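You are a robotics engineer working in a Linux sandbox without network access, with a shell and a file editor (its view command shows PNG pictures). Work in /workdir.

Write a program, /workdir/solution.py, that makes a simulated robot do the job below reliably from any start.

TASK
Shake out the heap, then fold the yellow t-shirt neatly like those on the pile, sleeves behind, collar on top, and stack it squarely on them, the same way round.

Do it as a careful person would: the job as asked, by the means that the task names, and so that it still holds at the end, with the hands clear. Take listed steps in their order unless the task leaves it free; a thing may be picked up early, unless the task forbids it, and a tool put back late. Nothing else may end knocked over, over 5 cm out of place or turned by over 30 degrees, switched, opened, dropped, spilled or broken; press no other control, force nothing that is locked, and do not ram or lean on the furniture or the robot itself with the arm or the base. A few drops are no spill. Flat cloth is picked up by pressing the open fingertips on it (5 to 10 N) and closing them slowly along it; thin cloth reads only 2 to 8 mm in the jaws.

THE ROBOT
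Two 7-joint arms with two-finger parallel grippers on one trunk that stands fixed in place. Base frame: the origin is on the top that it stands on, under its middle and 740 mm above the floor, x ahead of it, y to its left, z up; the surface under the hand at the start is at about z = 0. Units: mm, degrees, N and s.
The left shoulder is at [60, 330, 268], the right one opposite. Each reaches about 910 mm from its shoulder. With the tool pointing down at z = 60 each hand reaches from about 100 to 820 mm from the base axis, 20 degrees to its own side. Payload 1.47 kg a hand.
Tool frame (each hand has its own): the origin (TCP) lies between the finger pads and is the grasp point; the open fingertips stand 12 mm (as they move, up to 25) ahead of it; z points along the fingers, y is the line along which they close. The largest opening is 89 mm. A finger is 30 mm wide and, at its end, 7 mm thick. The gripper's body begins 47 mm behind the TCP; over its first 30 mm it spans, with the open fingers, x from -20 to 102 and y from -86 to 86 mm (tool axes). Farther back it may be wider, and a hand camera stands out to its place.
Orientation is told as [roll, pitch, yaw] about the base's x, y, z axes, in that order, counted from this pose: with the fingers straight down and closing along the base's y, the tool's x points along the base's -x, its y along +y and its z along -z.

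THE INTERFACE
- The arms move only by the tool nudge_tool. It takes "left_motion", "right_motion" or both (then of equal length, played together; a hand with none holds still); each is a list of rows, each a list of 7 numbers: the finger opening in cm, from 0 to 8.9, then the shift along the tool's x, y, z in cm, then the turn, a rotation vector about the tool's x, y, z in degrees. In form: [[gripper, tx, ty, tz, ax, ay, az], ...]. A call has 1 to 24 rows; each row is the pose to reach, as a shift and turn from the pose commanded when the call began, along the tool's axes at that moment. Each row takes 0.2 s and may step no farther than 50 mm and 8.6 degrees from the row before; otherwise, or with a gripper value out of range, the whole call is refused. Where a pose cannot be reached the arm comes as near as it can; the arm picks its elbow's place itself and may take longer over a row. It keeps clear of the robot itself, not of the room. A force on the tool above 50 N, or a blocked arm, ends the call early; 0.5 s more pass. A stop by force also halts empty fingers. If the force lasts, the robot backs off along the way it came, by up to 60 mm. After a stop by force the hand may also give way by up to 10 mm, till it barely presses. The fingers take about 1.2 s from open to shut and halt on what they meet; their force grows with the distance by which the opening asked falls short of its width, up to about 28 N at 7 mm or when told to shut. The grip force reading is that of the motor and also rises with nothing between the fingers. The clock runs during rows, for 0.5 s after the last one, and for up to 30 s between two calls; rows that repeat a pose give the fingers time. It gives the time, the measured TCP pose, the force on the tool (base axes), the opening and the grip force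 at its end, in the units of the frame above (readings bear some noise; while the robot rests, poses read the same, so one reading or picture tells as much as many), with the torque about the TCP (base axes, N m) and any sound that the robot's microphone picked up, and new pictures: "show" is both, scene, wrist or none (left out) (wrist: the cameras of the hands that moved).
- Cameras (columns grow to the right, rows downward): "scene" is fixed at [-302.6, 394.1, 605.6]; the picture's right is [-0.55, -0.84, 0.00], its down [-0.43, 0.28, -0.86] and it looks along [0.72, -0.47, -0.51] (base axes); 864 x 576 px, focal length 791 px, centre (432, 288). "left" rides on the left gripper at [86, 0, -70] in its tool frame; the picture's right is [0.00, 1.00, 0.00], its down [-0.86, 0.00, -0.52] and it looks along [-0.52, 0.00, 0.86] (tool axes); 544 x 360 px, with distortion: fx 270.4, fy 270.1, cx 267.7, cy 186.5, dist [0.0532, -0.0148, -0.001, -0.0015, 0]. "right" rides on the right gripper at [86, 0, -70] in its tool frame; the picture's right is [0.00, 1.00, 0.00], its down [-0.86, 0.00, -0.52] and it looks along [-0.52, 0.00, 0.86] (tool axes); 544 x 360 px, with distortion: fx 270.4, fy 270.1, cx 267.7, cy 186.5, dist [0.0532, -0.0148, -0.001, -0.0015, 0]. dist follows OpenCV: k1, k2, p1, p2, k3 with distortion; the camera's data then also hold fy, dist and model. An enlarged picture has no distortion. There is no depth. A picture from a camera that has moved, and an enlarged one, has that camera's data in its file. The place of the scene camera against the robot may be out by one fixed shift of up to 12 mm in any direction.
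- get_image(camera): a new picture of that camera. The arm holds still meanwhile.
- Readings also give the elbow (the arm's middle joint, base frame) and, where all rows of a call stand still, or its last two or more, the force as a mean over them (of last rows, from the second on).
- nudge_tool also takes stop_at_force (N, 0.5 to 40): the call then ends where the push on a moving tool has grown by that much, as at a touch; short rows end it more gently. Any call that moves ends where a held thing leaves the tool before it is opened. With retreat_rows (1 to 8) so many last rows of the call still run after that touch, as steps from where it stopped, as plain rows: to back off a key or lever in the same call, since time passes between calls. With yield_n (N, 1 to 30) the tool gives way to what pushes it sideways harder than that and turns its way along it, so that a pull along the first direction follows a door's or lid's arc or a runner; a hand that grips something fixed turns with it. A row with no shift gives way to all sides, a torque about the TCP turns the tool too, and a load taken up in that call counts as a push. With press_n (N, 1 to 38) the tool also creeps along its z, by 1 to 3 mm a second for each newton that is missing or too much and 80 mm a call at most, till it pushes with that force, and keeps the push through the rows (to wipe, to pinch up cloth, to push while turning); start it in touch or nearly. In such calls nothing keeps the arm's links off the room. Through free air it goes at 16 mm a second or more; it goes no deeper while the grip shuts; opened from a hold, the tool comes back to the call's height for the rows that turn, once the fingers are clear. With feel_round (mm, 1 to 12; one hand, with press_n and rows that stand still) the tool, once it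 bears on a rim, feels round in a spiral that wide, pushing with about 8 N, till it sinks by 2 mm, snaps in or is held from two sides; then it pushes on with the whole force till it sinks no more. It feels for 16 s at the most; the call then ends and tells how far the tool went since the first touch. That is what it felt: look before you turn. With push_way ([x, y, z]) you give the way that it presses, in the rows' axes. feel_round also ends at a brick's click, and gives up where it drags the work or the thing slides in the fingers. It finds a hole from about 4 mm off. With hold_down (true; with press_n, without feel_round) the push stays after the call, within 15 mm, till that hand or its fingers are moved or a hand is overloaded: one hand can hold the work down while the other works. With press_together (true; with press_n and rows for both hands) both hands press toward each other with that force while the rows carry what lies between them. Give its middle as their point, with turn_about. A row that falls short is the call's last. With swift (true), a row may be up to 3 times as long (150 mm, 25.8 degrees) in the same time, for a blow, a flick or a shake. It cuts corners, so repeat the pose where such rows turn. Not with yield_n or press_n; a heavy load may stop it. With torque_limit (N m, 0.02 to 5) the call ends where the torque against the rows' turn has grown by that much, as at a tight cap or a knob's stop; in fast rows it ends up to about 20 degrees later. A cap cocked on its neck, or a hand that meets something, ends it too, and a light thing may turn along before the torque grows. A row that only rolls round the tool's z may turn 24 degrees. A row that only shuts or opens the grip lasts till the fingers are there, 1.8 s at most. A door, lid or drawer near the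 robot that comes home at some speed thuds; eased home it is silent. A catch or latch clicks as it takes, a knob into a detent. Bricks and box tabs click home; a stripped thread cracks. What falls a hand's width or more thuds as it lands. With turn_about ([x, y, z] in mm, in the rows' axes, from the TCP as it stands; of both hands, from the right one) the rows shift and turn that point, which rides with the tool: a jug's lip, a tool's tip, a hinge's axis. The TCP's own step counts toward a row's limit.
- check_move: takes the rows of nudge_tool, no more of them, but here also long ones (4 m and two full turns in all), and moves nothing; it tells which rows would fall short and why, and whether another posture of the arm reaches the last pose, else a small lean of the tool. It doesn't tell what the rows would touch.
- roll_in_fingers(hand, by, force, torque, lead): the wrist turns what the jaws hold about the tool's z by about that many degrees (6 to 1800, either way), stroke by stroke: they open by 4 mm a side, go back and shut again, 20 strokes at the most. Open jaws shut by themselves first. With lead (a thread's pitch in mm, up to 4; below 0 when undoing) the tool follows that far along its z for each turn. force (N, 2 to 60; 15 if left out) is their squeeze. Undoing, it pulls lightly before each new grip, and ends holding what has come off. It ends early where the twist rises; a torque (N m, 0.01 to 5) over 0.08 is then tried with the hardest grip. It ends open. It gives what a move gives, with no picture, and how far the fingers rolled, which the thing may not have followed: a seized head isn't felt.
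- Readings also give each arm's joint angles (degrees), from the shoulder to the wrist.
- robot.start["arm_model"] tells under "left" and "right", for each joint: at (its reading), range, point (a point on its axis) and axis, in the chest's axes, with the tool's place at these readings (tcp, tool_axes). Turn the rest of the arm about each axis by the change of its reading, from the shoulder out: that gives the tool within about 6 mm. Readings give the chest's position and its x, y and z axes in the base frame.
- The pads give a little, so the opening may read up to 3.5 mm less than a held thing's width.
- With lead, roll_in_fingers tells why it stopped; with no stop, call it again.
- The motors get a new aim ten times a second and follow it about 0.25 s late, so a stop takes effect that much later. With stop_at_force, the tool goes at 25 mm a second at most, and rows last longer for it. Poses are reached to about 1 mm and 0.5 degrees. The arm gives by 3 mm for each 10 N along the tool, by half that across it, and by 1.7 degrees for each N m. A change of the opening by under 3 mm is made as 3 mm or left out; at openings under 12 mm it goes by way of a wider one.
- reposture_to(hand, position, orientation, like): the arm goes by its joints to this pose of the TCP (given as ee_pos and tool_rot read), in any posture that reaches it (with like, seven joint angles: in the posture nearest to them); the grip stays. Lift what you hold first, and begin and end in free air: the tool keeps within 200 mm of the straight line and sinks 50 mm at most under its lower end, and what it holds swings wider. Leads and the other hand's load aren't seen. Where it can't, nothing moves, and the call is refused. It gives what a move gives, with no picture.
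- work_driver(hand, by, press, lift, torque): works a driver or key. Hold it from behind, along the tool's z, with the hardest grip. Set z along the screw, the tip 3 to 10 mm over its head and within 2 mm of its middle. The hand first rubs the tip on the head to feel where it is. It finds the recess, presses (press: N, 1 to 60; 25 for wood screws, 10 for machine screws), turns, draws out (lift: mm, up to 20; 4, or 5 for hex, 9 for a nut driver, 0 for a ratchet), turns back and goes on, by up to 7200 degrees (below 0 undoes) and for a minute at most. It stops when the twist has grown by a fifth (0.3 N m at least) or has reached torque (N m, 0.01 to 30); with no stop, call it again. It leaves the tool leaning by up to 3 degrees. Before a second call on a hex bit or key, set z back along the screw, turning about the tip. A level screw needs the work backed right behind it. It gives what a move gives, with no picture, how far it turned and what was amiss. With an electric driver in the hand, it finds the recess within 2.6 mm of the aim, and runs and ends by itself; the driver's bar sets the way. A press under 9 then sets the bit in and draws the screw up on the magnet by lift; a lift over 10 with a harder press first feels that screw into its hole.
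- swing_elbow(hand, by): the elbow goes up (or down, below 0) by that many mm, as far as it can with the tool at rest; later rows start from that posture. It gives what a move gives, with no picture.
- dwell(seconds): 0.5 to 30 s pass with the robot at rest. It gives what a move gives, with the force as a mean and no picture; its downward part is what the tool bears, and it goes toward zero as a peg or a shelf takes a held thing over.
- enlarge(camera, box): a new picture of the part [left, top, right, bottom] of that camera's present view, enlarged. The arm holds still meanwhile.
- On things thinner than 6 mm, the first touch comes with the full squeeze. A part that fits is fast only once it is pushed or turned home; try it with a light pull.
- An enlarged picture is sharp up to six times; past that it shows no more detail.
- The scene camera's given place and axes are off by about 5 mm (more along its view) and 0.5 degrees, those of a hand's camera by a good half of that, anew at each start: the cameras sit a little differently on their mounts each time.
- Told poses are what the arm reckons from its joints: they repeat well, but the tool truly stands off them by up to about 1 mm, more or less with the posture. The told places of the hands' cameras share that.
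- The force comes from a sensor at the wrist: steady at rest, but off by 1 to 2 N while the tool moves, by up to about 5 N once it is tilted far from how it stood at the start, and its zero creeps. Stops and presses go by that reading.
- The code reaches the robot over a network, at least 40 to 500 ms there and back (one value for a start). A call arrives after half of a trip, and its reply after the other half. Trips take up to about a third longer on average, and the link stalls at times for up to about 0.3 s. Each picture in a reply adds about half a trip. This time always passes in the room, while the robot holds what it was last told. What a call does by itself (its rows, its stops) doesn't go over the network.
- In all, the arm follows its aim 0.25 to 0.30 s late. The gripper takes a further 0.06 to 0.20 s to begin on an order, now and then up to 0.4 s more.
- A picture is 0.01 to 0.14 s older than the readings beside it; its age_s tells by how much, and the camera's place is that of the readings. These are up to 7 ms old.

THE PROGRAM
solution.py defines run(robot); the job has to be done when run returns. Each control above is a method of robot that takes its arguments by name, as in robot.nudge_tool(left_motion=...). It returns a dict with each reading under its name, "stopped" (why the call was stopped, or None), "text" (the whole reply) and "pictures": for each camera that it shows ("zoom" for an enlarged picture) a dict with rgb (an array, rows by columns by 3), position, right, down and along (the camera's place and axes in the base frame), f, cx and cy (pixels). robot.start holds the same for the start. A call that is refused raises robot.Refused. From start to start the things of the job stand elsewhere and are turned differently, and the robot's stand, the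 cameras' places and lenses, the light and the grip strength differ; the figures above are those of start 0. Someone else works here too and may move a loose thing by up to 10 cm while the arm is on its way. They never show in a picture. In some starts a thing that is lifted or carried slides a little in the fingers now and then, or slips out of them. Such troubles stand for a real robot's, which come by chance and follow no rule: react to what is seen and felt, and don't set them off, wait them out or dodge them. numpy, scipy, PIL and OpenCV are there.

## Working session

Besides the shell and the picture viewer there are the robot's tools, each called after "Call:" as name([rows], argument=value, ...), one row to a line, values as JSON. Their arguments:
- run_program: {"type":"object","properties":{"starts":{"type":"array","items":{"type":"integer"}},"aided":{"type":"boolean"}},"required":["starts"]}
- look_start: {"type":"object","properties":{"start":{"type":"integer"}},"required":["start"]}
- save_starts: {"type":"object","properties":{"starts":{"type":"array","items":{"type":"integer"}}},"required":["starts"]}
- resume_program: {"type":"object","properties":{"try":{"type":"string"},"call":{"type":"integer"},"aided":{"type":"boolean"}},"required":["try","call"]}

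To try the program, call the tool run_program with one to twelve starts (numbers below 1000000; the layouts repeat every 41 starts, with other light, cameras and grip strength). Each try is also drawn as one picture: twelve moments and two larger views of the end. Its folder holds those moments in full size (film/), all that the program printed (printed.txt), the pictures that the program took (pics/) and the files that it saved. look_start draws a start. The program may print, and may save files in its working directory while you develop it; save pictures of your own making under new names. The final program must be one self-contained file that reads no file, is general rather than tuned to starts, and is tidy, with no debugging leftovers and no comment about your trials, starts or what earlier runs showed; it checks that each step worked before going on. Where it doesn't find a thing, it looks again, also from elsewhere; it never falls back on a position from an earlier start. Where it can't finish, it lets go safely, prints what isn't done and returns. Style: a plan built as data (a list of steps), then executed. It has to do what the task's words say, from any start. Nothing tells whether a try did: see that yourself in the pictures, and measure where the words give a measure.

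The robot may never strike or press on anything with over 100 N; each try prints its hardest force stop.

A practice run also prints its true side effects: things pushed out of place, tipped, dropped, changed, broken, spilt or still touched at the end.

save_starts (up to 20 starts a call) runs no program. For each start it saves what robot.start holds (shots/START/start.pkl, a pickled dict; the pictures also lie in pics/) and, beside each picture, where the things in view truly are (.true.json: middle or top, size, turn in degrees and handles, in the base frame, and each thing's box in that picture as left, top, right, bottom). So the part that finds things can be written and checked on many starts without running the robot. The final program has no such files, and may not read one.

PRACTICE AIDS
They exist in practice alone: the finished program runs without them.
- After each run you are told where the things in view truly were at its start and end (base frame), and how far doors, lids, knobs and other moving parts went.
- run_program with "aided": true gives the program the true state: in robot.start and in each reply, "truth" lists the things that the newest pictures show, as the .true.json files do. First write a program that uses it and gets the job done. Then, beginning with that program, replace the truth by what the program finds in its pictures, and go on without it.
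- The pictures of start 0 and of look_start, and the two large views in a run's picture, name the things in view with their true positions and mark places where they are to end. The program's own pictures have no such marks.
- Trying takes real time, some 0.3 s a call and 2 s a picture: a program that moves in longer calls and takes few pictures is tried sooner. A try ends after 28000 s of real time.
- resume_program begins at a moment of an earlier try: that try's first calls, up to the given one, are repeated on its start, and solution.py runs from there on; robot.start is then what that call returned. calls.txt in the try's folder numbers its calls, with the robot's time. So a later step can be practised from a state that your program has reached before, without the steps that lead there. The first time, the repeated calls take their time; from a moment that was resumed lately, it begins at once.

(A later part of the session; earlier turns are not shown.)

View /workdir/pics/a.jpg

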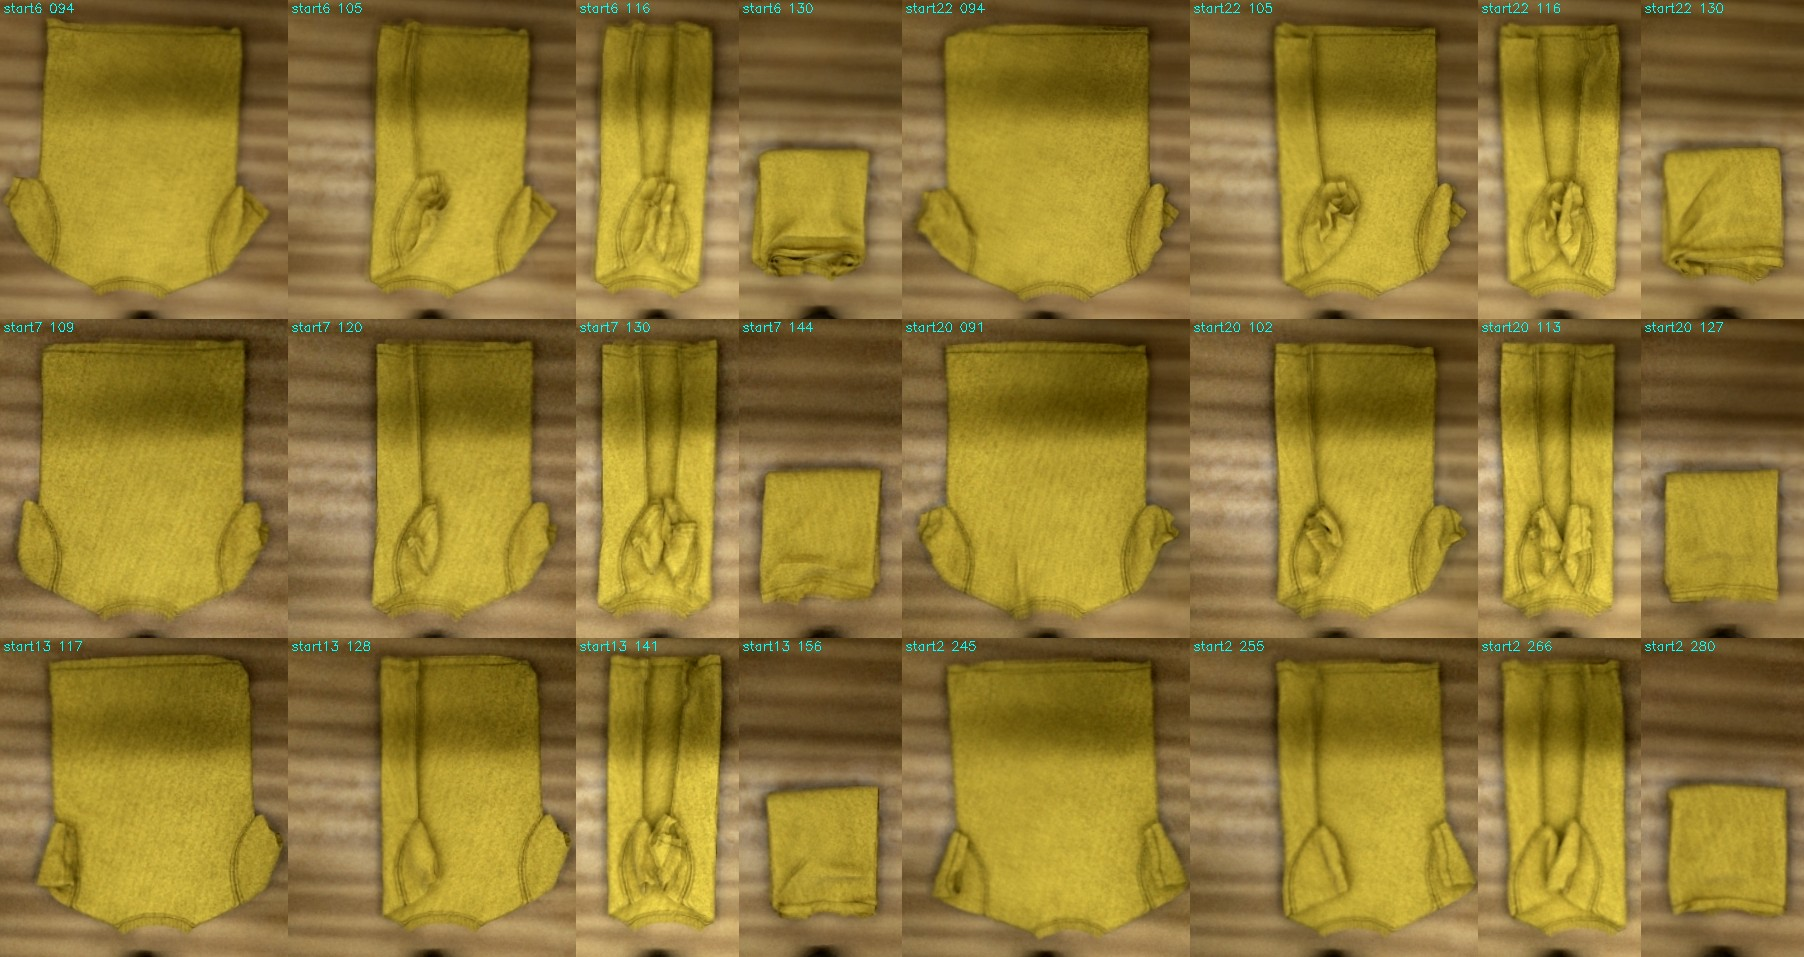

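```bash
cd /workdir && for s in 6 22 20; do echo "== $s"; awk '/===== fold it in half/{p=1} /===== push the pile back/{p=0} p' runs/039_start$s/log.txt | grep -vE "rooms|check" | cut -c1-330 | awk '/===== push the pile near/{q=1} /===== stack/{q=0} !q' ; done
```

```text
== 6
===== fold it in half
#93 [1357s t=225.4] nudge {'swift': True}  | l [407, 148, 323] [1, -9, 174] F[0.0, 0.2, 0.0] w40.3 e72 j53,-11,-25,111,0,88,23 | r [408, -148, 323] [0, -9, -177] F[-0.1, -0.2, -0.8] w39.9 e72 j54,-11,-26,111,-1,87,27
#94 [1361s t=228.7] nudge {'swift': True}  | l [513, 68, 119] [-6, 0, -92] F[0.2, 0.3, -0.3] w40.3 e182 j44,22,-16,107,10,58,110 | r [507, -70, 118] [6, 0, 88] F[0.1, 0.2, -0.5] w39.9 e176 j46,21,-19,109,12,57,114
#95 [1367s t=230.2] nudge   | l [512, 68, 39] [-6, 0, -93] F[0.1, 0.5, -0.7] w40.3 e206 j44,30,-16,110,14,47,107 | r [508, -72, 40] [6, 0, 88] F[-0.1, -0.2, -0.2] w39.9 e203 j44,29,-17,112,16,47,110
#96 [1387s t=232.2] nudge {'press_n': 7}  | l [492, 68, 30] [-6, 0, -93] F[1.3, -0.1, 5.4] w4.8 e198 j45,28,-16,115,15,44,107 | r [489, -71, 31] [6, 0, 88] F[1.9, 0.3, 5.8] w4.4 e195 j46,27,-16,116,16,43,111
#97 [1421s t=235.9] nudge   | l [366, 75, 181] [0, 0, -93] F[0.1, -0.4, -0.1] w4.4 e69 j55,-10,-15,136,-3,55,130 | r [360, -65, 182] [0, 0, 88] F[0.0, 0.2, -0.5] w4.4 e71 j57,-10,-15,135,-3,55,136
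#98 [1451s t=239.4] nudge   | l [169, 83, 50] [0, 0, -93] F[0.5, 0.0, 0.0] w4.4 e45 j65,-17,1,169,1,28,153 | r [161, -55, 50] [0, 0, 87] F[0.0, 0.2, -0.1] w4.4 e53 j67,-12,4,165,2,27,162
#99 [1465s t=241.1] nudge   | l [169, 84, 51] [0, 0, -92] F[0.3, 0.2, -0.4] w35.7 e44 j65,-17,1,169,1,28,153 | r [161, -55, 50] [0, 0, 87] F[-0.3, -0.1, -0.4] w35.3 e54 j67,-12,4,164,2,27,162
#100 [1478s t=243.6] nudge   | l [134, 86, 135] [0, 0, -92] F[0.4, 0.2, -0.6] w35.7 e8 j69,-38,4,166,3,52,158 | r [126, -54, 135] [0, 0, 87] F[-0.3, 0.1, -0.4] w35.3 e24 j72,-30,5,161,3,49,167
#102 [1481s t=247.4] nudge {'swift': True}  | l [261, 140, 216] [2, 0, 93] F[0.4, 0.5, -0.1] w88.8 e129 j98,-56,-44,149,-35,80,-10 | r [259, -128, 216] [-1, 0, -95] F[-0.2, -0.1, -0.7] w88.8 e129 j99,-53,-44,149,-33,78,-8
#103 [1484s t=250.7] nudge {'show': 'wrist', 'swift': True}  | l [329, 110, 441] [0, 26, 0] F[0.0, 0.3, -0.6] w88.8 e258 j143,-51,-61,83,-22,124,-99 | r [330, -110, 440] [0, 26, 0] F[0.8, -0.4, -0.8] w88.8 e256 j143,-51,-62,83,-21,124,-99
#104 [1487s t=253.7] repos {'like': [71, -3, -40, 84, 12, 120, -144]}  | l [329, 109, 441] [0, 26, 0] F[0.1, 0.5, -0.2] w88.8 e99 j70,-3,-38,84,12,120,-144
#105 [1489s t=256.2] repos {'like': [71, -3, -40, 84, 13, 120, -144]}  | r [331, -110, 440] [0, 26, 0] F[0.7, -0.5, -0.9] w88.8 e99 j70,-3,-39,84,13,120,-144
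    truth [[117.0, 33.0, 7.0], [121.0, -22.0, 29.0], [247.0, -1.0, 24.0], [258.0, 9.0, 15.0]] box [[124.0, -58.0, 5.0], [318.0, -81.0, 12.0], [319.0, 93.0, 20.0], [134.0, 111.0, 3.0]] neck [122.0, 33.0, 2.0] open 0.3 top 42.0
LOOK [221.3, 16.5] 34114
BLOCK [220.3, 16.9] -3.3 207.9 173.9
CHECK fold it in half ok
===== stack the shirt
#117 [1515s t=278.4] nudge {'show': 'wrist', 'swift': True}  | l [329, 110, 440] [0, 26, 0] F[0.2, 0.5, -0.7] w88.8 e91 j11,-3,17,84,15,121,-147 | r [329, -108, 439] [0, 26, 0] F[0.9, -0.3, -1.1] w88.8 e99 j66,-3,-36,84,13,120,-144
#118 [1517s t=280.8] repos {'like': [71, -4, -40, 85, 13, 120, -144]}  | l [329, 110, 440] [0, 26, 0] F[-0.1, 0.3, -0.4] w88.8 e98 j67,-4,-36,85,13,120,-144
    truth [[117.0, 33.0, 7.0], [121.0, -22.0, 29.0], [247.0, -1.0, 24.0], [258.0, 9.0, 15.0]] box [[124.0, -58.0, 5.0], [318.0, -81.0, 12.0], [319.0, 93.0, 20.0], [134.0, 111.0, 3.0]] neck [122.0, 33.0, 2.0] open 0.3 top 42.0
LOOK [221.2, 16.3] 34132
BLOCK [219.1, 16.6] -3.4 208.2 174.1
PACKET True 208.2 174.1 94.2
#120 [1523s t=287.0] nudge {'swift': True}  | l [295, 77, 126] [-45, -4, -91] F[0.0, 0.1, -0.3] w50.0 e167 j29,14,3,121,23,85,108 | r [295, -54, 126] [45, -4, 85] F[1.6, -0.9, -0.7] w50.0 e167 j28,14,5,122,28,82,112
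#121 [1527s t=288.5] nudge   | l [329, 75, 42] [-45, -5, -91] F[-0.4, 0.3, -0.4] w50.0 e227 j28,29,2,115,23,77,103 | r [329, -55, 42] [45, -4, 85] F[1.7, -0.7, -0.7] w50.0 e227 j27,29,4,116,27,75,107
#122 [1536s t=290.2] nudge   | l [295, 77, 42] [-45, -4, -92] F[0.0, 0.1, -0.5] w50.0 e207 j29,25,3,122,24,74,103 | r [295, -53, 41] [45, -4, 85] F[1.7, -1.0, -0.8] w50.0 e210 j28,25,5,122,28,71,108
#123 [1560s t=292.9] nudge   | l [295, 77, 42] [-45, -4, -92] F[-0.2, 0.0, -0.5] w7.1 e207 j29,25,3,122,24,74,103 | r [296, -53, 41] [45, -4, 85] F[1.4, -0.7, -0.8] w7.6 e210 j28,25,5,122,28,71,108
#124 [1596s t=296.4] nudge   | l [304, 79, 321] [-18, -5, -93] F[-0.2, -1.1, -0.7] w7.1 e34 j30,-16,5,117,15,92,120 | r [296, -56, 321] [18, -5, 86] F[0.5, 1.5, -0.2] w7.6 e30 j30,-16,8,118,18,89,128
#125 [1637s t=300.4] nudge   | l [476, 318, 277] [0, -5, -87] F[0.0, -1.5, -0.7] w7.1 e50 j17,-13,-16,122,1,70,93 | r [482, 183, 276] [-7, -4, 93] F[0.1, 1.6, 0.2] w7.6 e204 j42,34,16,66,-12,74,143
#126 [1676s t=304.3] nudge   | l [271, 307, 84] [-16, -4, -86] F[1.5, -1.6, 1.7] w7.1 e-13 j15,-25,-15,165,-1,55,96 | r [272, 171, 83] [0, -5, 93] F[0.9, 1.2, 2.9] w7.6 e154 j48,23,19,115,-8,39,159
#127 [1696s t=305.8] nudge   | l [270, 307, 84] [-16, -4, -86] F[-0.8, 0.3, 0.3] w34.0 e-11 j15,-25,-15,165,-1,55,96 | r [271, 170, 82] [0, -5, 93] F[-0.3, 0.1, 0.3] w33.6 e154 j48,23,19,115,-8,39,159
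#128 [1711s t=307.9] nudge   | l [258, 307, 182] [-26, -3, -86] F[0.0, 0.3, -0.5] w34.0 e-36 j16,-30,-14,151,0,84,98 | r [258, 171, 181] [0, -5, 93] F[0.1, -0.1, -0.3] w33.6 e122 j48,13,21,111,-3,52,158
#130 [1715s t=312.9] nudge {'swift': True}  | r [402, -299, 401] [-4, 9, -25] F[0.3, -0.1, -0.4] w88.8 e43 j46,-19,-33,103,-8,103,-141
#131 [1720s t=319.1] repos {'like': [6, -1, 0, 89, 8, 119, -162]}  | l [397, 255, 400] [0, 28, 9] F[-0.3, 0.3, -0.3] w34.0 e107 j14,-1,-7,89,8,119,-162
#132 [1722s t=321.0] nudge {'show': 'wrist'}  | l [397, 255, 400] [0, 28, 9] F[0.1, 0.3, -0.3] w88.4 e107 j14,-1,-7,89,8,119,-162
BLOCK [346.7, 246.7] 191.6 226.9 179.9
    piles [([355.0, 250.0, 31.0], -178.0), ([365.0, 252.0, 10.0], -180.0)]
    truth [[421.0, 309.0, 48.0], [404.0, 217.0, 52.0], [325.0, 220.0, 54.0], [317.0, 241.0, 56.0]] box [[234.0, 317.0, 62.0], [253.0, 144.0, 59.0], [450.0, 190.0, 46.0], [418.0, 357.0, 49.0]] neck [439.0, 280.0, 43.0] open 0.3 top 86.0
STACK [346.7, 246.7] -168.4 226.9 179.9 over 12.4
CHECK stack the shirt ok
== 22
===== fold it in half
#92 [1310s t=211.0] nudge {'swift': True}  | l [408, 149, 322] [1, -9, 176] F[-0.5, -0.6, -0.1] w40.1 e71 j52,-11,-24,111,0,87,24 | r [409, -150, 323] [-1, -9, -175] F[0.0, 0.5, -0.1] w39.5 e72 j51,-11,-23,110,0,88,23
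#93 [1313s t=214.1] nudge {'swift': True}  | l [511, 70, 120] [-6, 0, -89] F[-0.2, -0.4, -0.5] w40.1 e180 j44,21,-16,108,10,57,113 | r [510, -70, 118] [6, 0, 91] F[-0.1, 0.5, -0.1] w39.5 e182 j42,21,-14,108,9,58,112
#94 [1316s t=215.4] nudge   | l [511, 70, 39] [-6, 0, -89] F[-0.1, -0.5, -0.2] w40.1 e208 j42,29,-14,110,14,47,110 | r [510, -70, 39] [6, 0, 91] F[0.2, 0.3, 0.2] w39.5 e209 j41,29,-12,111,12,46,110
#95 [1331s t=217.3] nudge {'press_n': 7}  | l [492, 70, 31] [-6, 0, -89] F[1.2, -0.8, 4.8] w4.0 e200 j43,28,-14,115,14,44,111 | r [491, -70, 32] [5, 0, 91] F[1.1, 0.6, 6.4] w2.5 e200 j42,27,-12,116,12,43,110
#96 [1371s t=220.8] nudge   | l [363, 69, 185] [0, 0, -90] F[-0.3, -0.6, -0.6] w4.0 e68 j54,-10,-12,135,-3,56,134 | r [364, -74, 182] [0, 0, 91] F[0.1, 0.5, 0.0] w2.5 e66 j51,-10,-11,136,-2,55,131
#97 [1408s t=224.1] nudge   | l [159, 65, 51] [0, 0, -90] F[-0.2, -1.0, 0.2] w4.0 e45 j64,-14,7,167,4,28,157 | r [164, -73, 51] [0, 0, 91] F[0.3, 0.2, 0.2] w2.5 e40 j61,-16,8,168,4,28,154
#98 [1420s t=225.7] nudge   | l [159, 66, 51] [0, 0, -90] F[-0.3, -0.6, -0.3] w35.9 e45 j64,-14,7,167,4,28,157 | r [164, -73, 51] [0, 0, 91] F[0.3, 0.1, 0.1] w35.5 e40 j61,-16,8,168,4,28,154
#99 [1432s t=228.0] nudge   | l [124, 65, 136] [0, 0, -90] F[-0.4, -0.4, -0.4] w35.9 e14 j70,-34,7,163,5,50,163 | r [129, -74, 135] [0, 0, 91] F[0.0, 0.5, 0.1] w35.5 e3 j67,-36,9,164,6,51,159
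#101 [1435s t=231.7] nudge {'swift': True}  | l [258, 134, 217] [2, 0, 95] F[-0.4, -0.3, -0.4] w88.7 e120 j97,-53,-43,149,-32,78,-10 | r [260, -136, 217] [-1, 0, -94] F[-0.1, 0.3, 0.0] w88.7 e114 j95,-52,-42,150,-32,77,-11
#102 [1440s t=234.8] nudge {'show': 'wrist', 'swift': True}  | l [328, 109, 440] [0, 26, 0] F[-0.7, -0.1, -0.2] w88.7 e251 j141,-50,-62,84,-20,123,-101 | r [330, -110, 440] [0, 26, 0] F[0.4, 0.4, 0.1] w88.7 e248 j141,-49,-63,84,-19,123,-102
#103 [1442s t=237.3] repos {'like': [71, -4, -39, 85, 12, 120, -144]}  | l [328, 110, 440] [0, 26, 0] F[-0.5, -0.1, -0.3] w88.7 e98 j69,-4,-37,85,12,120,-144
#104 [1444s t=239.7] repos {'like': [71, -4, -40, 85, 13, 120, -144]}  | r [330, -110, 440] [0, 26, 0] F[0.5, 0.7, -0.1] w88.7 e99 j70,-3,-39,84,13,120,-144
    truth [[127.0, 31.0, 9.0], [128.0, -43.0, 14.0], [240.0, -10.0, 25.0], [244.0, 7.0, 12.0]] box [[129.0, 92.0, 4.0], [134.0, -96.0, 23.0], [324.0, -88.0, 15.0], [317.0, 88.0, 9.0]] neck [117.0, 7.0, 2.0] open 0.3 top 44.0
LOOK [221.3, -1.0] 36972
BLOCK [217.1, 0.0] 0.4 211.6 186.2
CHECK fold it in half ok
===== stack the shirt
#123 [1483s t=276.0] nudge {'show': 'wrist', 'swift': True}  | l [330, 110, 441] [0, 26, 0] F[-0.2, -0.2, -0.3] w88.7 e93 j7,-3,21,84,15,121,-147 | r [329, -109, 440] [0, 26, 0] F[0.0, 0.6, 0.3] w88.7 e99 j66,-3,-36,84,13,120,-144
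#124 [1485s t=278.3] repos {'like': [71, -3, -40, 84, 13, 120, -144]}  | l [330, 110, 441] [0, 26, 0] F[-0.1, -0.1, -0.2] w88.7 e99 j64,-3,-34,84,13,120,-145
    truth [[127.0, 31.0, 9.0], [128.0, -43.0, 14.0], [240.0, -10.0, 25.0], [244.0, 7.0, 12.0]] box [[129.0, 92.0, 4.0], [134.0, -96.0, 23.0], [324.0, -88.0, 15.0], [317.0, 88.0, 9.0]] neck [117.0, 7.0, 2.0] open 0.3 top 44.0
LOOK [221.1, -0.4] 37220
BLOCK [217.1, 0.7] 0.6 211.7 188.1
PACKET True 211.7 188.1 93.5
#126 [1489s t=284.6] nudge {'swift': True}  | l [293, 73, 127] [-45, -5, -88] F[-0.4, -0.2, -0.2] w50.0 e163 j28,13,3,123,25,83,109 | r [300, -71, 127] [45, -5, 89] F[0.6, 1.0, 0.3] w50.0 e169 j28,15,2,120,25,84,109
#127 [1490s t=285.9] nudge   | l [327, 74, 42] [-45, -4, -87] F[-0.6, 0.1, -0.3] w50.0 e223 j27,28,2,117,25,75,105 | r [334, -69, 41] [45, -4, 88] F[0.3, 0.9, -0.1] w50.0 e228 j28,30,2,114,24,77,105
#128 [1499s t=287.4] nudge   | l [292, 73, 41] [-45, -4, -87] F[-0.5, -0.2, -0.3] w50.0 e205 j28,24,4,124,26,72,105 | r [300, -71, 42] [45, -4, 88] F[0.6, 1.1, 0.1] w50.0 e210 j29,25,3,122,26,73,105
#129 [1518s t=289.9] nudge   | l [292, 73, 41] [-45, -4, -88] F[-0.7, -0.4, -0.3] w7.6 e205 j28,24,4,124,26,72,105 | r [301, -71, 42] [45, -4, 89] F[0.4, 1.3, 0.3] w7.6 e210 j29,25,3,122,25,74,105
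#130 [1548s t=293.2] nudge   | l [300, 78, 324] [-18, -5, -89] F[-0.2, -1.7, -0.8] w7.2 e28 j29,-17,6,118,16,91,123 | r [300, -74, 325] [18, -5, 90] F[0.0, 2.1, -0.1] w7.6 e30 j30,-16,6,117,16,91,123
#131 [1586s t=297.2] nudge   | l [507, 336, 295] [1, -5, -86] F[-0.1, -1.9, -0.6] w7.2 e77 j14,-7,-16,114,3,72,91 | r [513, 186, 294] [-16, -4, 94] F[-0.1, 1.8, -0.1] w7.2 e201 j44,34,13,64,-18,70,144
#132 [1627s t=301.2] nudge   | l [277, 317, 84] [-16, -4, -85] F[1.3, -1.1, 3.8] w7.6 e-8 j13,-24,-15,164,-1,55,95 | r [282, 168, 83] [0, -5, 94] F[1.1, 1.6, 3.1] w7.2 e156 j48,23,19,115,-8,39,157
#133 [1644s t=302.9] nudge   | l [277, 317, 85] [-16, -4, -85] F[-0.7, -0.5, 0.7] w33.6 e-9 j13,-24,-15,164,-1,55,95 | r [281, 168, 81] [0, -5, 95] F[-0.1, 0.3, 0.3] w34.0 e157 j48,24,19,114,-8,39,156
#134 [1655s t=304.9] nudge   | l [265, 318, 181] [-27, -3, -85] F[-0.4, -0.3, -0.4] w33.6 e-25 j12,-27,-13,149,0,84,96 | r [270, 167, 182] [0, -5, 94] F[0.1, 0.2, 0.1] w34.0 e125 j47,13,21,111,-3,52,154
#136 [1659s t=309.6] nudge {'swift': True}  | r [398, -300, 400] [-4, 9, -26] F[0.2, 0.3, 0.2] w88.7 e40 j45,-20,-32,103,-8,103,-140
#137 [1663s t=315.6] repos {'like': [5, 1, 0, 87, 8, 119, -162]}  | l [407, 263, 400] [0, 28, 11] F[-0.5, -0.4, -0.3] w33.6 e117 j13,1,-8,87,9,120,-162
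#138 [1665s t=317.3] nudge {'show': 'wrist'}  | l [407, 263, 400] [0, 28, 11] F[-0.4, -0.4, -0.4] w88.7 e117 j13,1,-8,87,9,119,-162
BLOCK [356.6, 254.3] 190.3 228.9 194.5
    piles [([366.0, 251.0, 31.0], -176.0), ([371.0, 252.0, 10.0], -180.0)]
    truth [[413.0, 327.0, 43.0], [425.0, 181.0, 53.0], [355.0, 221.0, 57.0], [336.0, 265.0, 58.0]] box [[241.0, 324.0, 62.0], [261.0, 150.0, 60.0], [469.0, 197.0, 46.0], [427.0, 365.0, 44.0]] neck [457.0, 284.0, 43.0] open 0.3 top 79.0
STACK [356.6, 254.3] -169.7 228.9 194.5 over 19.3
CHECK stack the shirt ok
== 20
===== fold it in half
#90 [1225s t=192.2] nudge {'swift': True}  | l [408, 149, 323] [1, -9, 176] F[0.1, -0.5, 0.3] w39.6 e74 j56,-11,-28,111,-1,88,25 | r [408, -148, 323] [-1, -9, -176] F[-0.2, 0.1, -0.2] w40.0 e73 j54,-11,-26,111,0,87,24
#91 [1229s t=195.3] nudge {'swift': True}  | l [514, 74, 118] [-6, 0, -90] F[-0.3, -0.6, 0.1] w39.6 e181 j45,22,-18,108,11,58,111 | r [512, -66, 120] [6, 0, 90] F[0.1, 0.0, -0.1] w40.0 e180 j45,22,-17,108,11,58,112
#92 [1231s t=196.5] nudge   | l [514, 74, 39] [-6, 0, -90] F[0.2, -0.6, -0.1] w39.6 e205 j46,30,-18,110,16,48,108 | r [511, -66, 39] [6, 0, 91] F[0.1, 0.0, 0.1] w40.0 e207 j43,30,-15,110,14,47,109
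#93 [1247s t=198.3] nudge {'press_n': 7}  | l [494, 74, 30] [-6, 0, -90] F[0.5, -0.5, 6.3] w3.9 e196 j47,28,-18,115,16,44,108 | r [492, -65, 33] [6, 0, 91] F[1.7, 0.0, 5.8] w6.4 e198 j45,28,-15,115,14,44,110
#94 [1282s t=201.5] nudge   | l [364, 72, 187] [0, 0, -89] F[0.1, -1.2, 0.7] w3.9 e69 j58,-11,-17,135,-4,56,134 | r [364, -67, 184] [0, 0, 90] F[0.0, 0.1, -0.5] w6.0 e71 j55,-10,-14,134,-3,55,133
#95 [1323s t=204.7] nudge   | l [158, 72, 51] [0, 0, -90] F[-0.1, -0.6, 1.0] w3.9 e49 j69,-16,1,168,1,28,159 | r [162, -68, 51] [0, 0, 90] F[0.3, 0.6, 0.4] w6.0 e46 j65,-15,5,167,3,28,157
#96 [1339s t=205.9] nudge   | l [158, 72, 50] [0, 0, -90] F[-0.1, -0.7, 0.4] w36.1 e49 j69,-16,1,168,1,28,159 | r [162, -68, 50] [0, 0, 90] F[-0.1, 0.0, 0.0] w36.1 e47 j65,-14,5,167,3,27,156
#97 [1361s t=208.2] nudge   | l [123, 72, 136] [0, 0, -90] F[-0.1, -0.5, -0.2] w36.1 e20 j73,-35,3,164,3,51,164 | r [127, -68, 136] [0, 0, 90] F[-0.1, -0.1, -0.1] w36.1 e14 j70,-34,6,163,4,50,162
#99 [1369s t=211.5] nudge {'swift': True}  | l [258, 136, 217] [1, 0, 94] F[0.0, -0.9, 0.4] w88.8 e138 j101,-56,-45,149,-35,80,-7 | r [259, -134, 216] [-2, 0, -94] F[-0.1, -0.1, -0.3] w88.3 e125 j98,-54,-43,149,-33,78,-9
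#100 [1375s t=214.5] nudge {'show': 'wrist', 'swift': True}  | l [330, 110, 440] [0, 26, 0] F[-0.2, -0.8, 0.2] w88.8 e264 j144,-53,-60,83,-22,124,-98 | r [329, -110, 441] [0, 26, 0] F[0.0, 0.0, -0.2] w88.3 e254 j142,-50,-62,84,-20,123,-100
#101 [1378s t=216.9] repos {'like': [71, -4, -40, 85, 13, 120, -144]}  | l [329, 111, 440] [0, 26, 0] F[0.1, -1.0, 0.2] w88.8 e99 j69,-4,-39,84,13,120,-144
#102 [1381s t=219.1] repos {'like': [71, -4, -40, 84, 13, 120, -144]}  | r [329, -110, 440] [0, 26, 0] F[0.0, -0.1, -0.3] w88.3 e98 j67,-3,-36,84,13,120,-144
    truth [[104.0, 39.0, 5.0], [106.0, -24.0, 2.0], [237.0, -30.0, 22.0], [249.0, 21.0, 11.0]] box [[108.0, 82.0, 14.0], [110.0, -85.0, 25.0], [319.0, -86.0, 16.0], [319.0, 91.0, 12.0]] neck [120.0, 6.0, 2.0] open 0.3 top 39.0
LOOK [213.8, 1.5] 35939
BLOCK [212.2, 2.5] -0.6 211.2 176.5
CHECK fold it in half ok
===== stack the shirt
#114 [1409s t=238.2] nudge {'show': 'wrist', 'swift': True}  | l [329, 110, 440] [0, 26, 0] F[0.0, -0.7, -0.1] w88.8 e91 j5,-3,23,84,15,121,-147 | r [330, -109, 440] [0, 26, 0] F[-0.1, 0.2, -0.2] w88.3 e99 j66,-3,-35,84,13,120,-144
#115 [1410s t=240.4] repos {'like': [71, -4, -40, 84, 13, 120, -144]}  | l [330, 110, 440] [0, 26, 0] F[0.0, -0.7, -0.1] w88.8 e98 j66,-3,-36,84,13,120,-144
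    truth [[104.0, 39.0, 5.0], [106.0, -24.0, 2.0], [237.0, -30.0, 22.0], [249.0, 21.0, 11.0]] box [[108.0, 82.0, 14.0], [110.0, -85.0, 25.0], [319.0, -86.0, 16.0], [319.0, 91.0, 12.0]] neck [120.0, 6.0, 2.0] open 0.3 top 39.0
LOOK [213.4, 1.8] 35734
BLOCK [213.0, 2.6] -0.5 210.6 175.9
PACKET True 210.6 175.9 96.5
#117 [1414s t=246.3] nudge {'swift': True}  | l [289, 68, 126] [-45, -4, -89] F[-0.1, -1.0, -0.2] w49.9 e163 j28,13,4,123,25,83,110 | r [292, -65, 126] [45, -4, 87] F[-0.3, 0.1, -0.5] w49.7 e166 j28,14,3,122,26,83,110
#118 [1416s t=247.5] nudge   | l [323, 67, 42] [-46, -5, -88] F[0.3, -0.9, -0.2] w49.9 e224 j27,28,3,117,24,76,105 | r [327, -64, 42] [45, -5, 88] F[0.0, 0.2, 0.1] w49.7 e224 j28,28,2,116,25,75,105
#119 [1424s t=248.9] nudge   | l [289, 68, 41] [-45, -4, -89] F[0.6, -1.1, 0.2] w49.9 e205 j28,24,4,124,26,72,105 | r [293, -63, 42] [45, -5, 88] F[-0.2, 0.1, 0.3] w49.7 e206 j29,24,4,123,27,72,106
#120 [1443s t=250.7] nudge   | l [289, 68, 41] [-45, -4, -89] F[0.1, -1.1, 0.3] w8.1 e205 j28,24,4,124,26,72,105 | r [293, -64, 42] [45, -4, 88] F[-0.1, 0.3, -0.3] w7.6 e207 j29,25,4,123,27,72,106
#121 [1477s t=253.9] nudge   | l [296, 71, 323] [-18, -5, -90] F[0.1, -1.9, -0.4] w7.6 e28 j29,-16,7,118,16,91,124 | r [294, -66, 323] [18, -5, 89] F[0.1, 1.6, -0.5] w7.1 e29 j30,-16,6,118,16,90,125
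#122 [1514s t=257.7] nudge   | l [505, 320, 292] [0, -5, -88] F[0.5, -2.2, 0.0] w7.6 e77 j12,-7,-13,114,4,72,91 | r [506, 181, 294] [-14, -5, 93] F[-0.1, 1.7, -0.7] w7.1 e199 j43,33,13,66,-16,70,145
#123 [1557s t=261.5] nudge   | l [276, 310, 84] [-14, -4, -87] F[1.1, -3.0, 2.5] w7.6 e-17 j14,-26,-15,166,-2,53,95 | r [277, 171, 83] [-1, -5, 92] F[1.1, 1.7, 3.1] w7.1 e154 j49,23,18,114,-9,39,160
#124 [1574s t=262.9] nudge   | l [274, 310, 83] [-14, -5, -87] F[-0.6, -0.7, 1.4] w33.1 e-15 j14,-26,-15,166,-1,54,94 | r [276, 170, 81] [0, -5, 92] F[-0.2, 0.0, 0.1] w34.5 e156 j48,24,19,114,-8,39,159
#125 [1585s t=264.7] nudge   | l [263, 310, 182] [-26, -4, -86] F[0.2, -0.9, -0.1] w33.6 e-31 j14,-29,-13,150,0,83,96 | r [263, 171, 182] [0, -5, 92] F[0.0, 0.1, -0.4] w34.5 e124 j48,14,21,110,-4,53,158
#127 [1590s t=269.2] nudge {'swift': True}  | r [401, -301, 396] [-4, 9, -25] F[-0.1, 0.3, -0.4] w88.8 e41 j46,-20,-33,104,-8,103,-140
#128 [1595s t=275.1] repos {'like': [6, 0, 0, 87, 8, 119, -162]}  | l [404, 256, 400] [0, 28, 10] F[0.2, -0.5, -0.1] w33.6 e114 j14,0,-8,87,8,119,-162
#129 [1597s t=276.7] nudge {'show': 'wrist'}  | l [404, 256, 400] [0, 28, 10] F[0.2, -0.4, -0.1] w88.8 e114 j14,0,-8,87,8,119,-162
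BLOCK [351.0, 245.5] 181.8 225.1 177.9
    piles [([365.0, 249.0, 31.0], -178.0), ([374.0, 251.0, 10.0], 179.0)]
    truth [[428.0, 298.0, 46.0], [430.0, 207.0, 45.0], [343.0, 213.0, 57.0], [328.0, 262.0, 59.0]] box [[243.0, 331.0, 60.0], [253.0, 156.0, 63.0], [451.0, 165.0, 45.0], [438.0, 335.0, 56.0]] neck [453.0, 247.0, 43.0] open 0.3 top 80.0
STACK [351.0, 245.5] -178.2 225.1 177.9 over 13.6
CHECK stack the shirt ok
```

```bash
cd /workdir && ls runs/039_start6 runs/039_start6/film; ls runs/039_start6/pics | tail -30
```

```text
runs/039_start6:
calls.txt
film
film.png
log.txt
pics
printed.txt
solution.py

runs/039_start6/film:
00_0s.png
01_19s.png
02_39s.png
03_66s.png
04_90s.png
05_109s.png
06_142s.png
07_176s.png
08_212s.png
09_254s.png
10_304s.png
11_339s.png
094_left.json
094_left.png
094_right.json
094_right.png
105_left.json
105_left.png
105_right.json
105_right.png
116_left.json
116_left.png
116_right.json
116_right.png
130_left.json
130_left.png
130_right.json
130_right.png
137_left.json
137_left.png
144_left.json
144_left.png
146_left.json
146_left.png
146_right.json
146_right.png
163_left.json
163_left.png
166_left.json
166_left.png
172_left.json
172_left.png
```

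```bash
cd /workdir && python dev/ends.py runs/038_* | grep -v push; for s in 6 22 20 2 7 13; do ls runs/039_start$s/film | tr '\n' ' '; grep -A14 "===== stack the" runs/039_start$s/log.txt | grep -oE "t=[0-9.]+" | tr '\n' ' '; echo; done
```

```text
038_start1 packet [219.1, -12.7] -1.0 213.8 183.1
   stack collar end [[-93, -87], [-102, 100]] fold end [[108, -91], [111, 93]] neck [-109, 1] z43 top 78.0 low [-10, -3] -2
038_start10 packet [204.7, -0.8] 1.1 224.2 178.9
   stack collar end [[-102, -89], [-104, 91]] fold end [[102, -87], [105, 90]] neck [-105, 6] z43 top 76.0 low [-8, 4] -2
038_start11 packet [225.8, 14.4] -1.9 207.7 186.3
   stack collar end [[-112, -88], [-94, 116]] fold end [[93, -84], [98, 93]] neck [-95, -29] z54 top 74.0 low [-18, 5] -1
038_start13 packet [217.5, 5.7] 1.7 215.9 187.5
   stack collar end [[-85, -94], [-86, 109]] fold end [[119, -97], [108, 105]] neck [-101, 14] z43 top 80.0 low [-4, -5] -3
038_start20 packet [220.7, -8.7] 2.0 210.2 180.9
   stack collar end [[-70, -96], [-92, 88]] fold end [[116, -91], [111, 94]] neck [-91, -11] z43 top 81.0 low [-11, -4] 357
038_start21 packet [219.6, -3.3] -2.8 207.5 178.4
   stack collar end [[-100, -89], [-102, 89]] fold end [[110, -88], [109, 84]] neck [-111, 9] z43 top 81.0 low [-5, -4] -3
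038_start27 packet [206.8, -8.6] 1.6 213.7 177.6
   stack collar end [[-79, -103], [-104, 92]] fold end [[107, -83], [104, 94]] neck [-102, 9] z43 top 79.0 low [-8, 4] -3
038_start28 packet [202.6, -5.1] 0.7 222.9 185.9
   stack collar end [[-93, -99], [-106, 90]] fold end [[108, -92], [103, 93]] neck [-103, 7] z43 top 75.0 low [-7, 1] -2
038_start5 packet [216.2, 12.3] -0.6 207.9 172.5
   stack collar end [[-88, -69], [-83, 99]] fold end [[114, -81], [112, 92]] neck [-93, 20] z43 top 78.0 low [-9, -1] -2
038_start6 packet [219.4, 9.8] -5.1 217.8 168.4
   stack collar end [[230, 137], [41, 157]] fold end [[256, 308], [63, 340]] neck [254, 230] z2 top 56.0 low [-11, -2] -3
038_start7 packet [218.4, -5.0] -3.1 218.7 178.4
   stack collar end [[-76, -95], [-96, 77]] fold end [[128, -86], [121, 88]] neck [-93, -19] z43 top 80.0 low [-5, -2] 357
038_start8 packet [219.6, 1.6] -0.7 208.9 173.7
   stack collar end [[-35, 154], [-224, 160]] fold end [[-238, 325], [-35, 331]] neck [-226, 262] z43 top 56.0 low [-6, -2] -3
00_0s.png 01_19s.png 02_39s.png 03_66s.png 04_90s.png 05_109s.png 06_142s.png 07_176s.png 08_212s.png 09_254s.png 10_304s.png 11_339s.png t=278.4 t=280.8 t=287.0 t=288.5 t=290.2 t=292.9 t=296.4 t=300.4 t=304.3 
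00_0s.png 01_16s.png 02_42s.png 03_66s.png 04_88s.png 05_109s.png 06_141s.png 07_167s.png 08_203s.png 09_240s.png 10_301s.png 11_335s.png t=276.0 t=278.3 t=284.6 t=285.9 t=287.4 t=289.9 t=293.2 t=297.2 t=301.2 
00_0s.png 01_19s.png 02_41s.png 03_61s.png 04_79s.png 05_97s.png 06_120s.png 07_142s.png 08_169s.png 09_205s.png 10_246s.png 11_291s.png t=238.2 t=240.4 t=246.3 t=247.5 t=248.9 t=250.7 t=253.9 t=257.7 t=261.5 
00_0s.png 01_28s.png 02_66s.png 03_94s.png 04_120s.png 05_158s.png 06_212s.png 07_264s.png 08_333s.png 09_415s.png 10_539s.png 11_649s.png t=561.6 t=563.9 t=570.1 t=571.4 t=572.9 t=575.3 t=578.6 t=582.5 t=586.5 
00_0s.png 01_30s.png 02_55s.png 03_81s.png 04_108s.png 05_133s.png 06_169s.png 07_203s.png 08_252s.png 09_313s.png 10_368s.png 11_435s.png t=304.8 t=307.0 t=313.3 t=314.6 t=316.2 t=318.9 t=322.2 t=326.2 t=330.1 
00_0s.png 01_18s.png 02_50s.png 03_73s.png 04_94s.png 05_116s.png 06_153s.png 07_188s.png 08_224s.png 09_266s.png 10_335s.png 11_398s.png t=337.3 t=339.8 t=346.1 t=347.7 t=349.3 t=351.7 t=355.2 t=359.3 t=363.6 
```

View /workdir/runs/039_start6/film/10_304s.png

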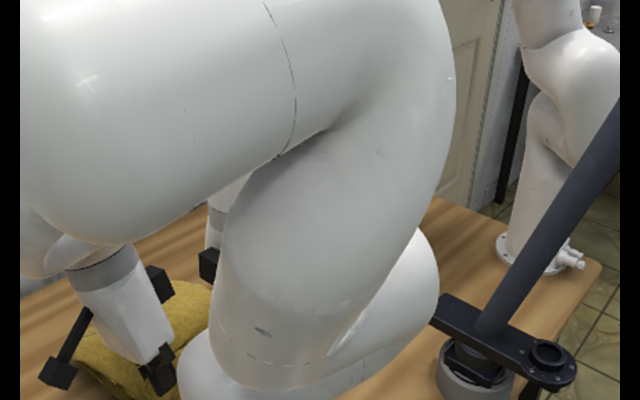

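```bash
cd /workdir && cat dev/stage.py dev/off.py; sed -n 1,75p src/e_pile.py
```

```text
# stage.py cols res "step name" k runs... : the k-th look (slice) inside that step, from the log's order
import sys,re; sys.path.insert(0,'/workdir/dev')
from off import *
G=lib(); G.pop('__name__'); globals().update(G)
def looks(r):
    P=[p for p in pairs(r) if len(p)==2]; out=[]; step='-'; k=0
    for l in open(r+'/log.txt'):
        if l.startswith('====='): step=l[6:].strip()
        if l.startswith('#') and "'show': 'wrist'" in l and '| l ' in l and '| r ' in l and k<len(P): out.append((step,P[k])); k+=1
    return out
def picture(p,W,res,z=5):
    v=TopView([Photo(load(f)) for f in p],Grid(W[:2],W[2:],res),z); pts=v.grid.points(z)
    ims=np.array([ph.pick(np.asarray(ph.picture['rgb']),pts) for ph in v.photos]).astype(float)
    both=(v.trust>0).all(0)
    for im in ims: im*=(np.array([150,135,70])/np.median(im[both&v.cloth],0)) if (both&v.cloth).sum()>50 else 1
    im=np.clip((ims*v.trust[...,None]).sum(0)/np.maximum(v.trust.sum(0),1e-12)[...,None],0,255).astype('u1')
    return im,v
if __name__=='__main__':
    cols=int(sys.argv[1]); res=float(sys.argv[2]); sel=eval('slice(%s)'%sys.argv[4]); ims=[]
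    W=[int(x) for x in os.environ.get('WIN','50,560,-250,250').split(',')]
    for r in sys.argv[5:]:
        for s,p in [x for x in looks(r) if re.search(sys.argv[3],x[0])][sel]:
            im,v=picture(p,W,res); label(im,r.split('/')[-1][4:]+' '+p[0].split('/')[-1][:3]); ims.append(im)
    tile(ims,cols,'/workdir/pics/a.jpg')
import sys,glob,json,os
sys.path.insert(0,'/workdir/dev')
from top import load,pairs,tile
import numpy as np,cv2
def lib(*parts):
    G={'__name__':'lib'}
    for f in sorted(glob.glob('/workdir/src/[a-y]_*.py')):
        if not parts or os.path.basename(f)[0] in parts: exec(compile(open(f).read(),f,'exec'),G)
    return G
def rgb(view):
    pts=view.grid.points(view.z)
    ims=np.array([p.pick(np.asarray(p.picture['rgb']),pts) for p in view.photos])
    k=view.trust.argmax(0)
    return np.take_along_axis(ims,k[None,:,:,None],0)[0].copy()
def px(grid,p): 
    i=(grid.corner-np.asarray(p)[:2])/grid.cell
    return int(round(i[1])),int(round(i[0]))
def outline(im,mask,col=(255,0,0)):
    cs,_=cv2.findContours(mask.astype('u1'),cv2.RETR_LIST,cv2.CHAIN_APPROX_NONE); cv2.drawContours(im,cs,-1,col,1)
def poly(im,grid,P,col=(0,255,255),closed=True):
    cv2.polylines(im,[np.array([px(grid,p) for p in P])],closed,col,1)
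def label(im,t,y=12): cv2.putText(im,t,(3,y),0,.42,(0,255,255))


class Block(namedtuple("Block", "middle angle length width")):
    """A folded shirt from above, or arrays of its poses with x and y first; the angle points from collar to fold."""

    @property
    def along(self):
        return heading(self.angle)

    def place(self, u, v=0.0):
        return Frame(self.middle, self.angle).place(u, v)

    def stop(self, index):
        return self._replace(middle=self.middle[:, index], angle=self.angle[index])

    def behind(self, face, gap=0):
        """Where the fingers stand that push it in this direction, counted from its own."""
        return self.middle - heading(self.angle + face) * ((self.width if face % 180 else self.length) / 2 + 15 + gap)

    def outline(self, margin):
        return self.place((self.length / 2 + margin) * np.array([1, 1, -1, -1]), (self.width / 2 + margin) * np.array([1, -1, -1, 1]))

    def gap_to(self, place):
        (x, y), (cos, sin) = (place[0] - self.middle[0], place[1] - self.middle[1]), self.along
        return np.hypot(np.maximum(np.abs(x * cos + y * sin) - self.length / 2, 0),
                        np.maximum(np.abs(y * cos - x * sin) - self.width / 2, 0))

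    def off(self, other, slack):
        """How far it is from the other block, in units of the slack in x, in y and in angle."""
        errors = np.stack([*(self.middle.T - other.middle).T, wrap(self.angle - other.angle)], axis=-1)
        return np.linalg.norm(errors / slack, axis=-1)

    def moved_like(self, before, after):
        """This block, shifted and turned as the one is against the other."""
        shift = Frame(before.middle, before.angle).local(after.middle)
        return self._replace(middle=self.place(*shift), angle=self.angle + wrap(after.angle - before.angle))


Stack = namedtuple("Stack", "block pile overhang")


def block_around(patch, angle_near=None):
    """The rectangle that a folded shirt fills, squared to its straight edges."""
    (x, y), sizes, angle = cv2.minAreaRect(patch.rim.astype(np.float32))
    angle = angle + 90 * (sizes[1] > sizes[0]) if angle_near is None else wrap(angle, angle_near, 90)
    middle = np.array([x, y])
    for _ in range(2):
        frame = Frame(middle, angle)
        stations = np.linspace(-65, 65, 14)
        sides = [[side * frame.local(patch.edge(frame.place(u), side * frame.side))[1] for u in stations] for side in (1, -1)]
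        left, right = (np.polyfit(stations, side, 1) for side in sides)
        u = frame.local(patch.rim)[0]
        middle = frame.place((u.max() + u.min()) / 2, (left[1] - right[1]) / 2)
        angle += np.degrees(left[0] - right[0]) / 2
    return Block(middle, angle, np.ptp(u), left[1] + right[1])


def collar_lines(patch, block):
    """How strong the lines are in the middle of the collar's end, and of the other end."""
    u, v = Frame(block.middle, block.angle).local(patch.places)
    lines = patch.view.creases()[patch.mask]
    inner = (patch.depth(patch.places) > 12) & (np.abs(v) < 55)
    return [lines[inner & (end * u > block.length / 2 - 75)].std() for end in (-1, 1)]


def table_end(patch):
    """How far ahead the wooden top reaches beside the bench, on the side of this pile."""
    view = patch.view
    top = (view.seen & (view.green < 0.07)) | (patch.depth_map > -12)
    across_lane = np.sign(patch.middle[1]) * np.linspace(440, 530, 10)
    return next((x for x in range(int(patch.middle[0]), 480, 5)
                 if view.grid.sample(top, [(x, y) for y in across_lane]).mean() < 0.6), 480)


FOOT_CLEARANCE, UPRIGHT_REACH, WRIST_SHIFT = 100, 226, 4.6
```

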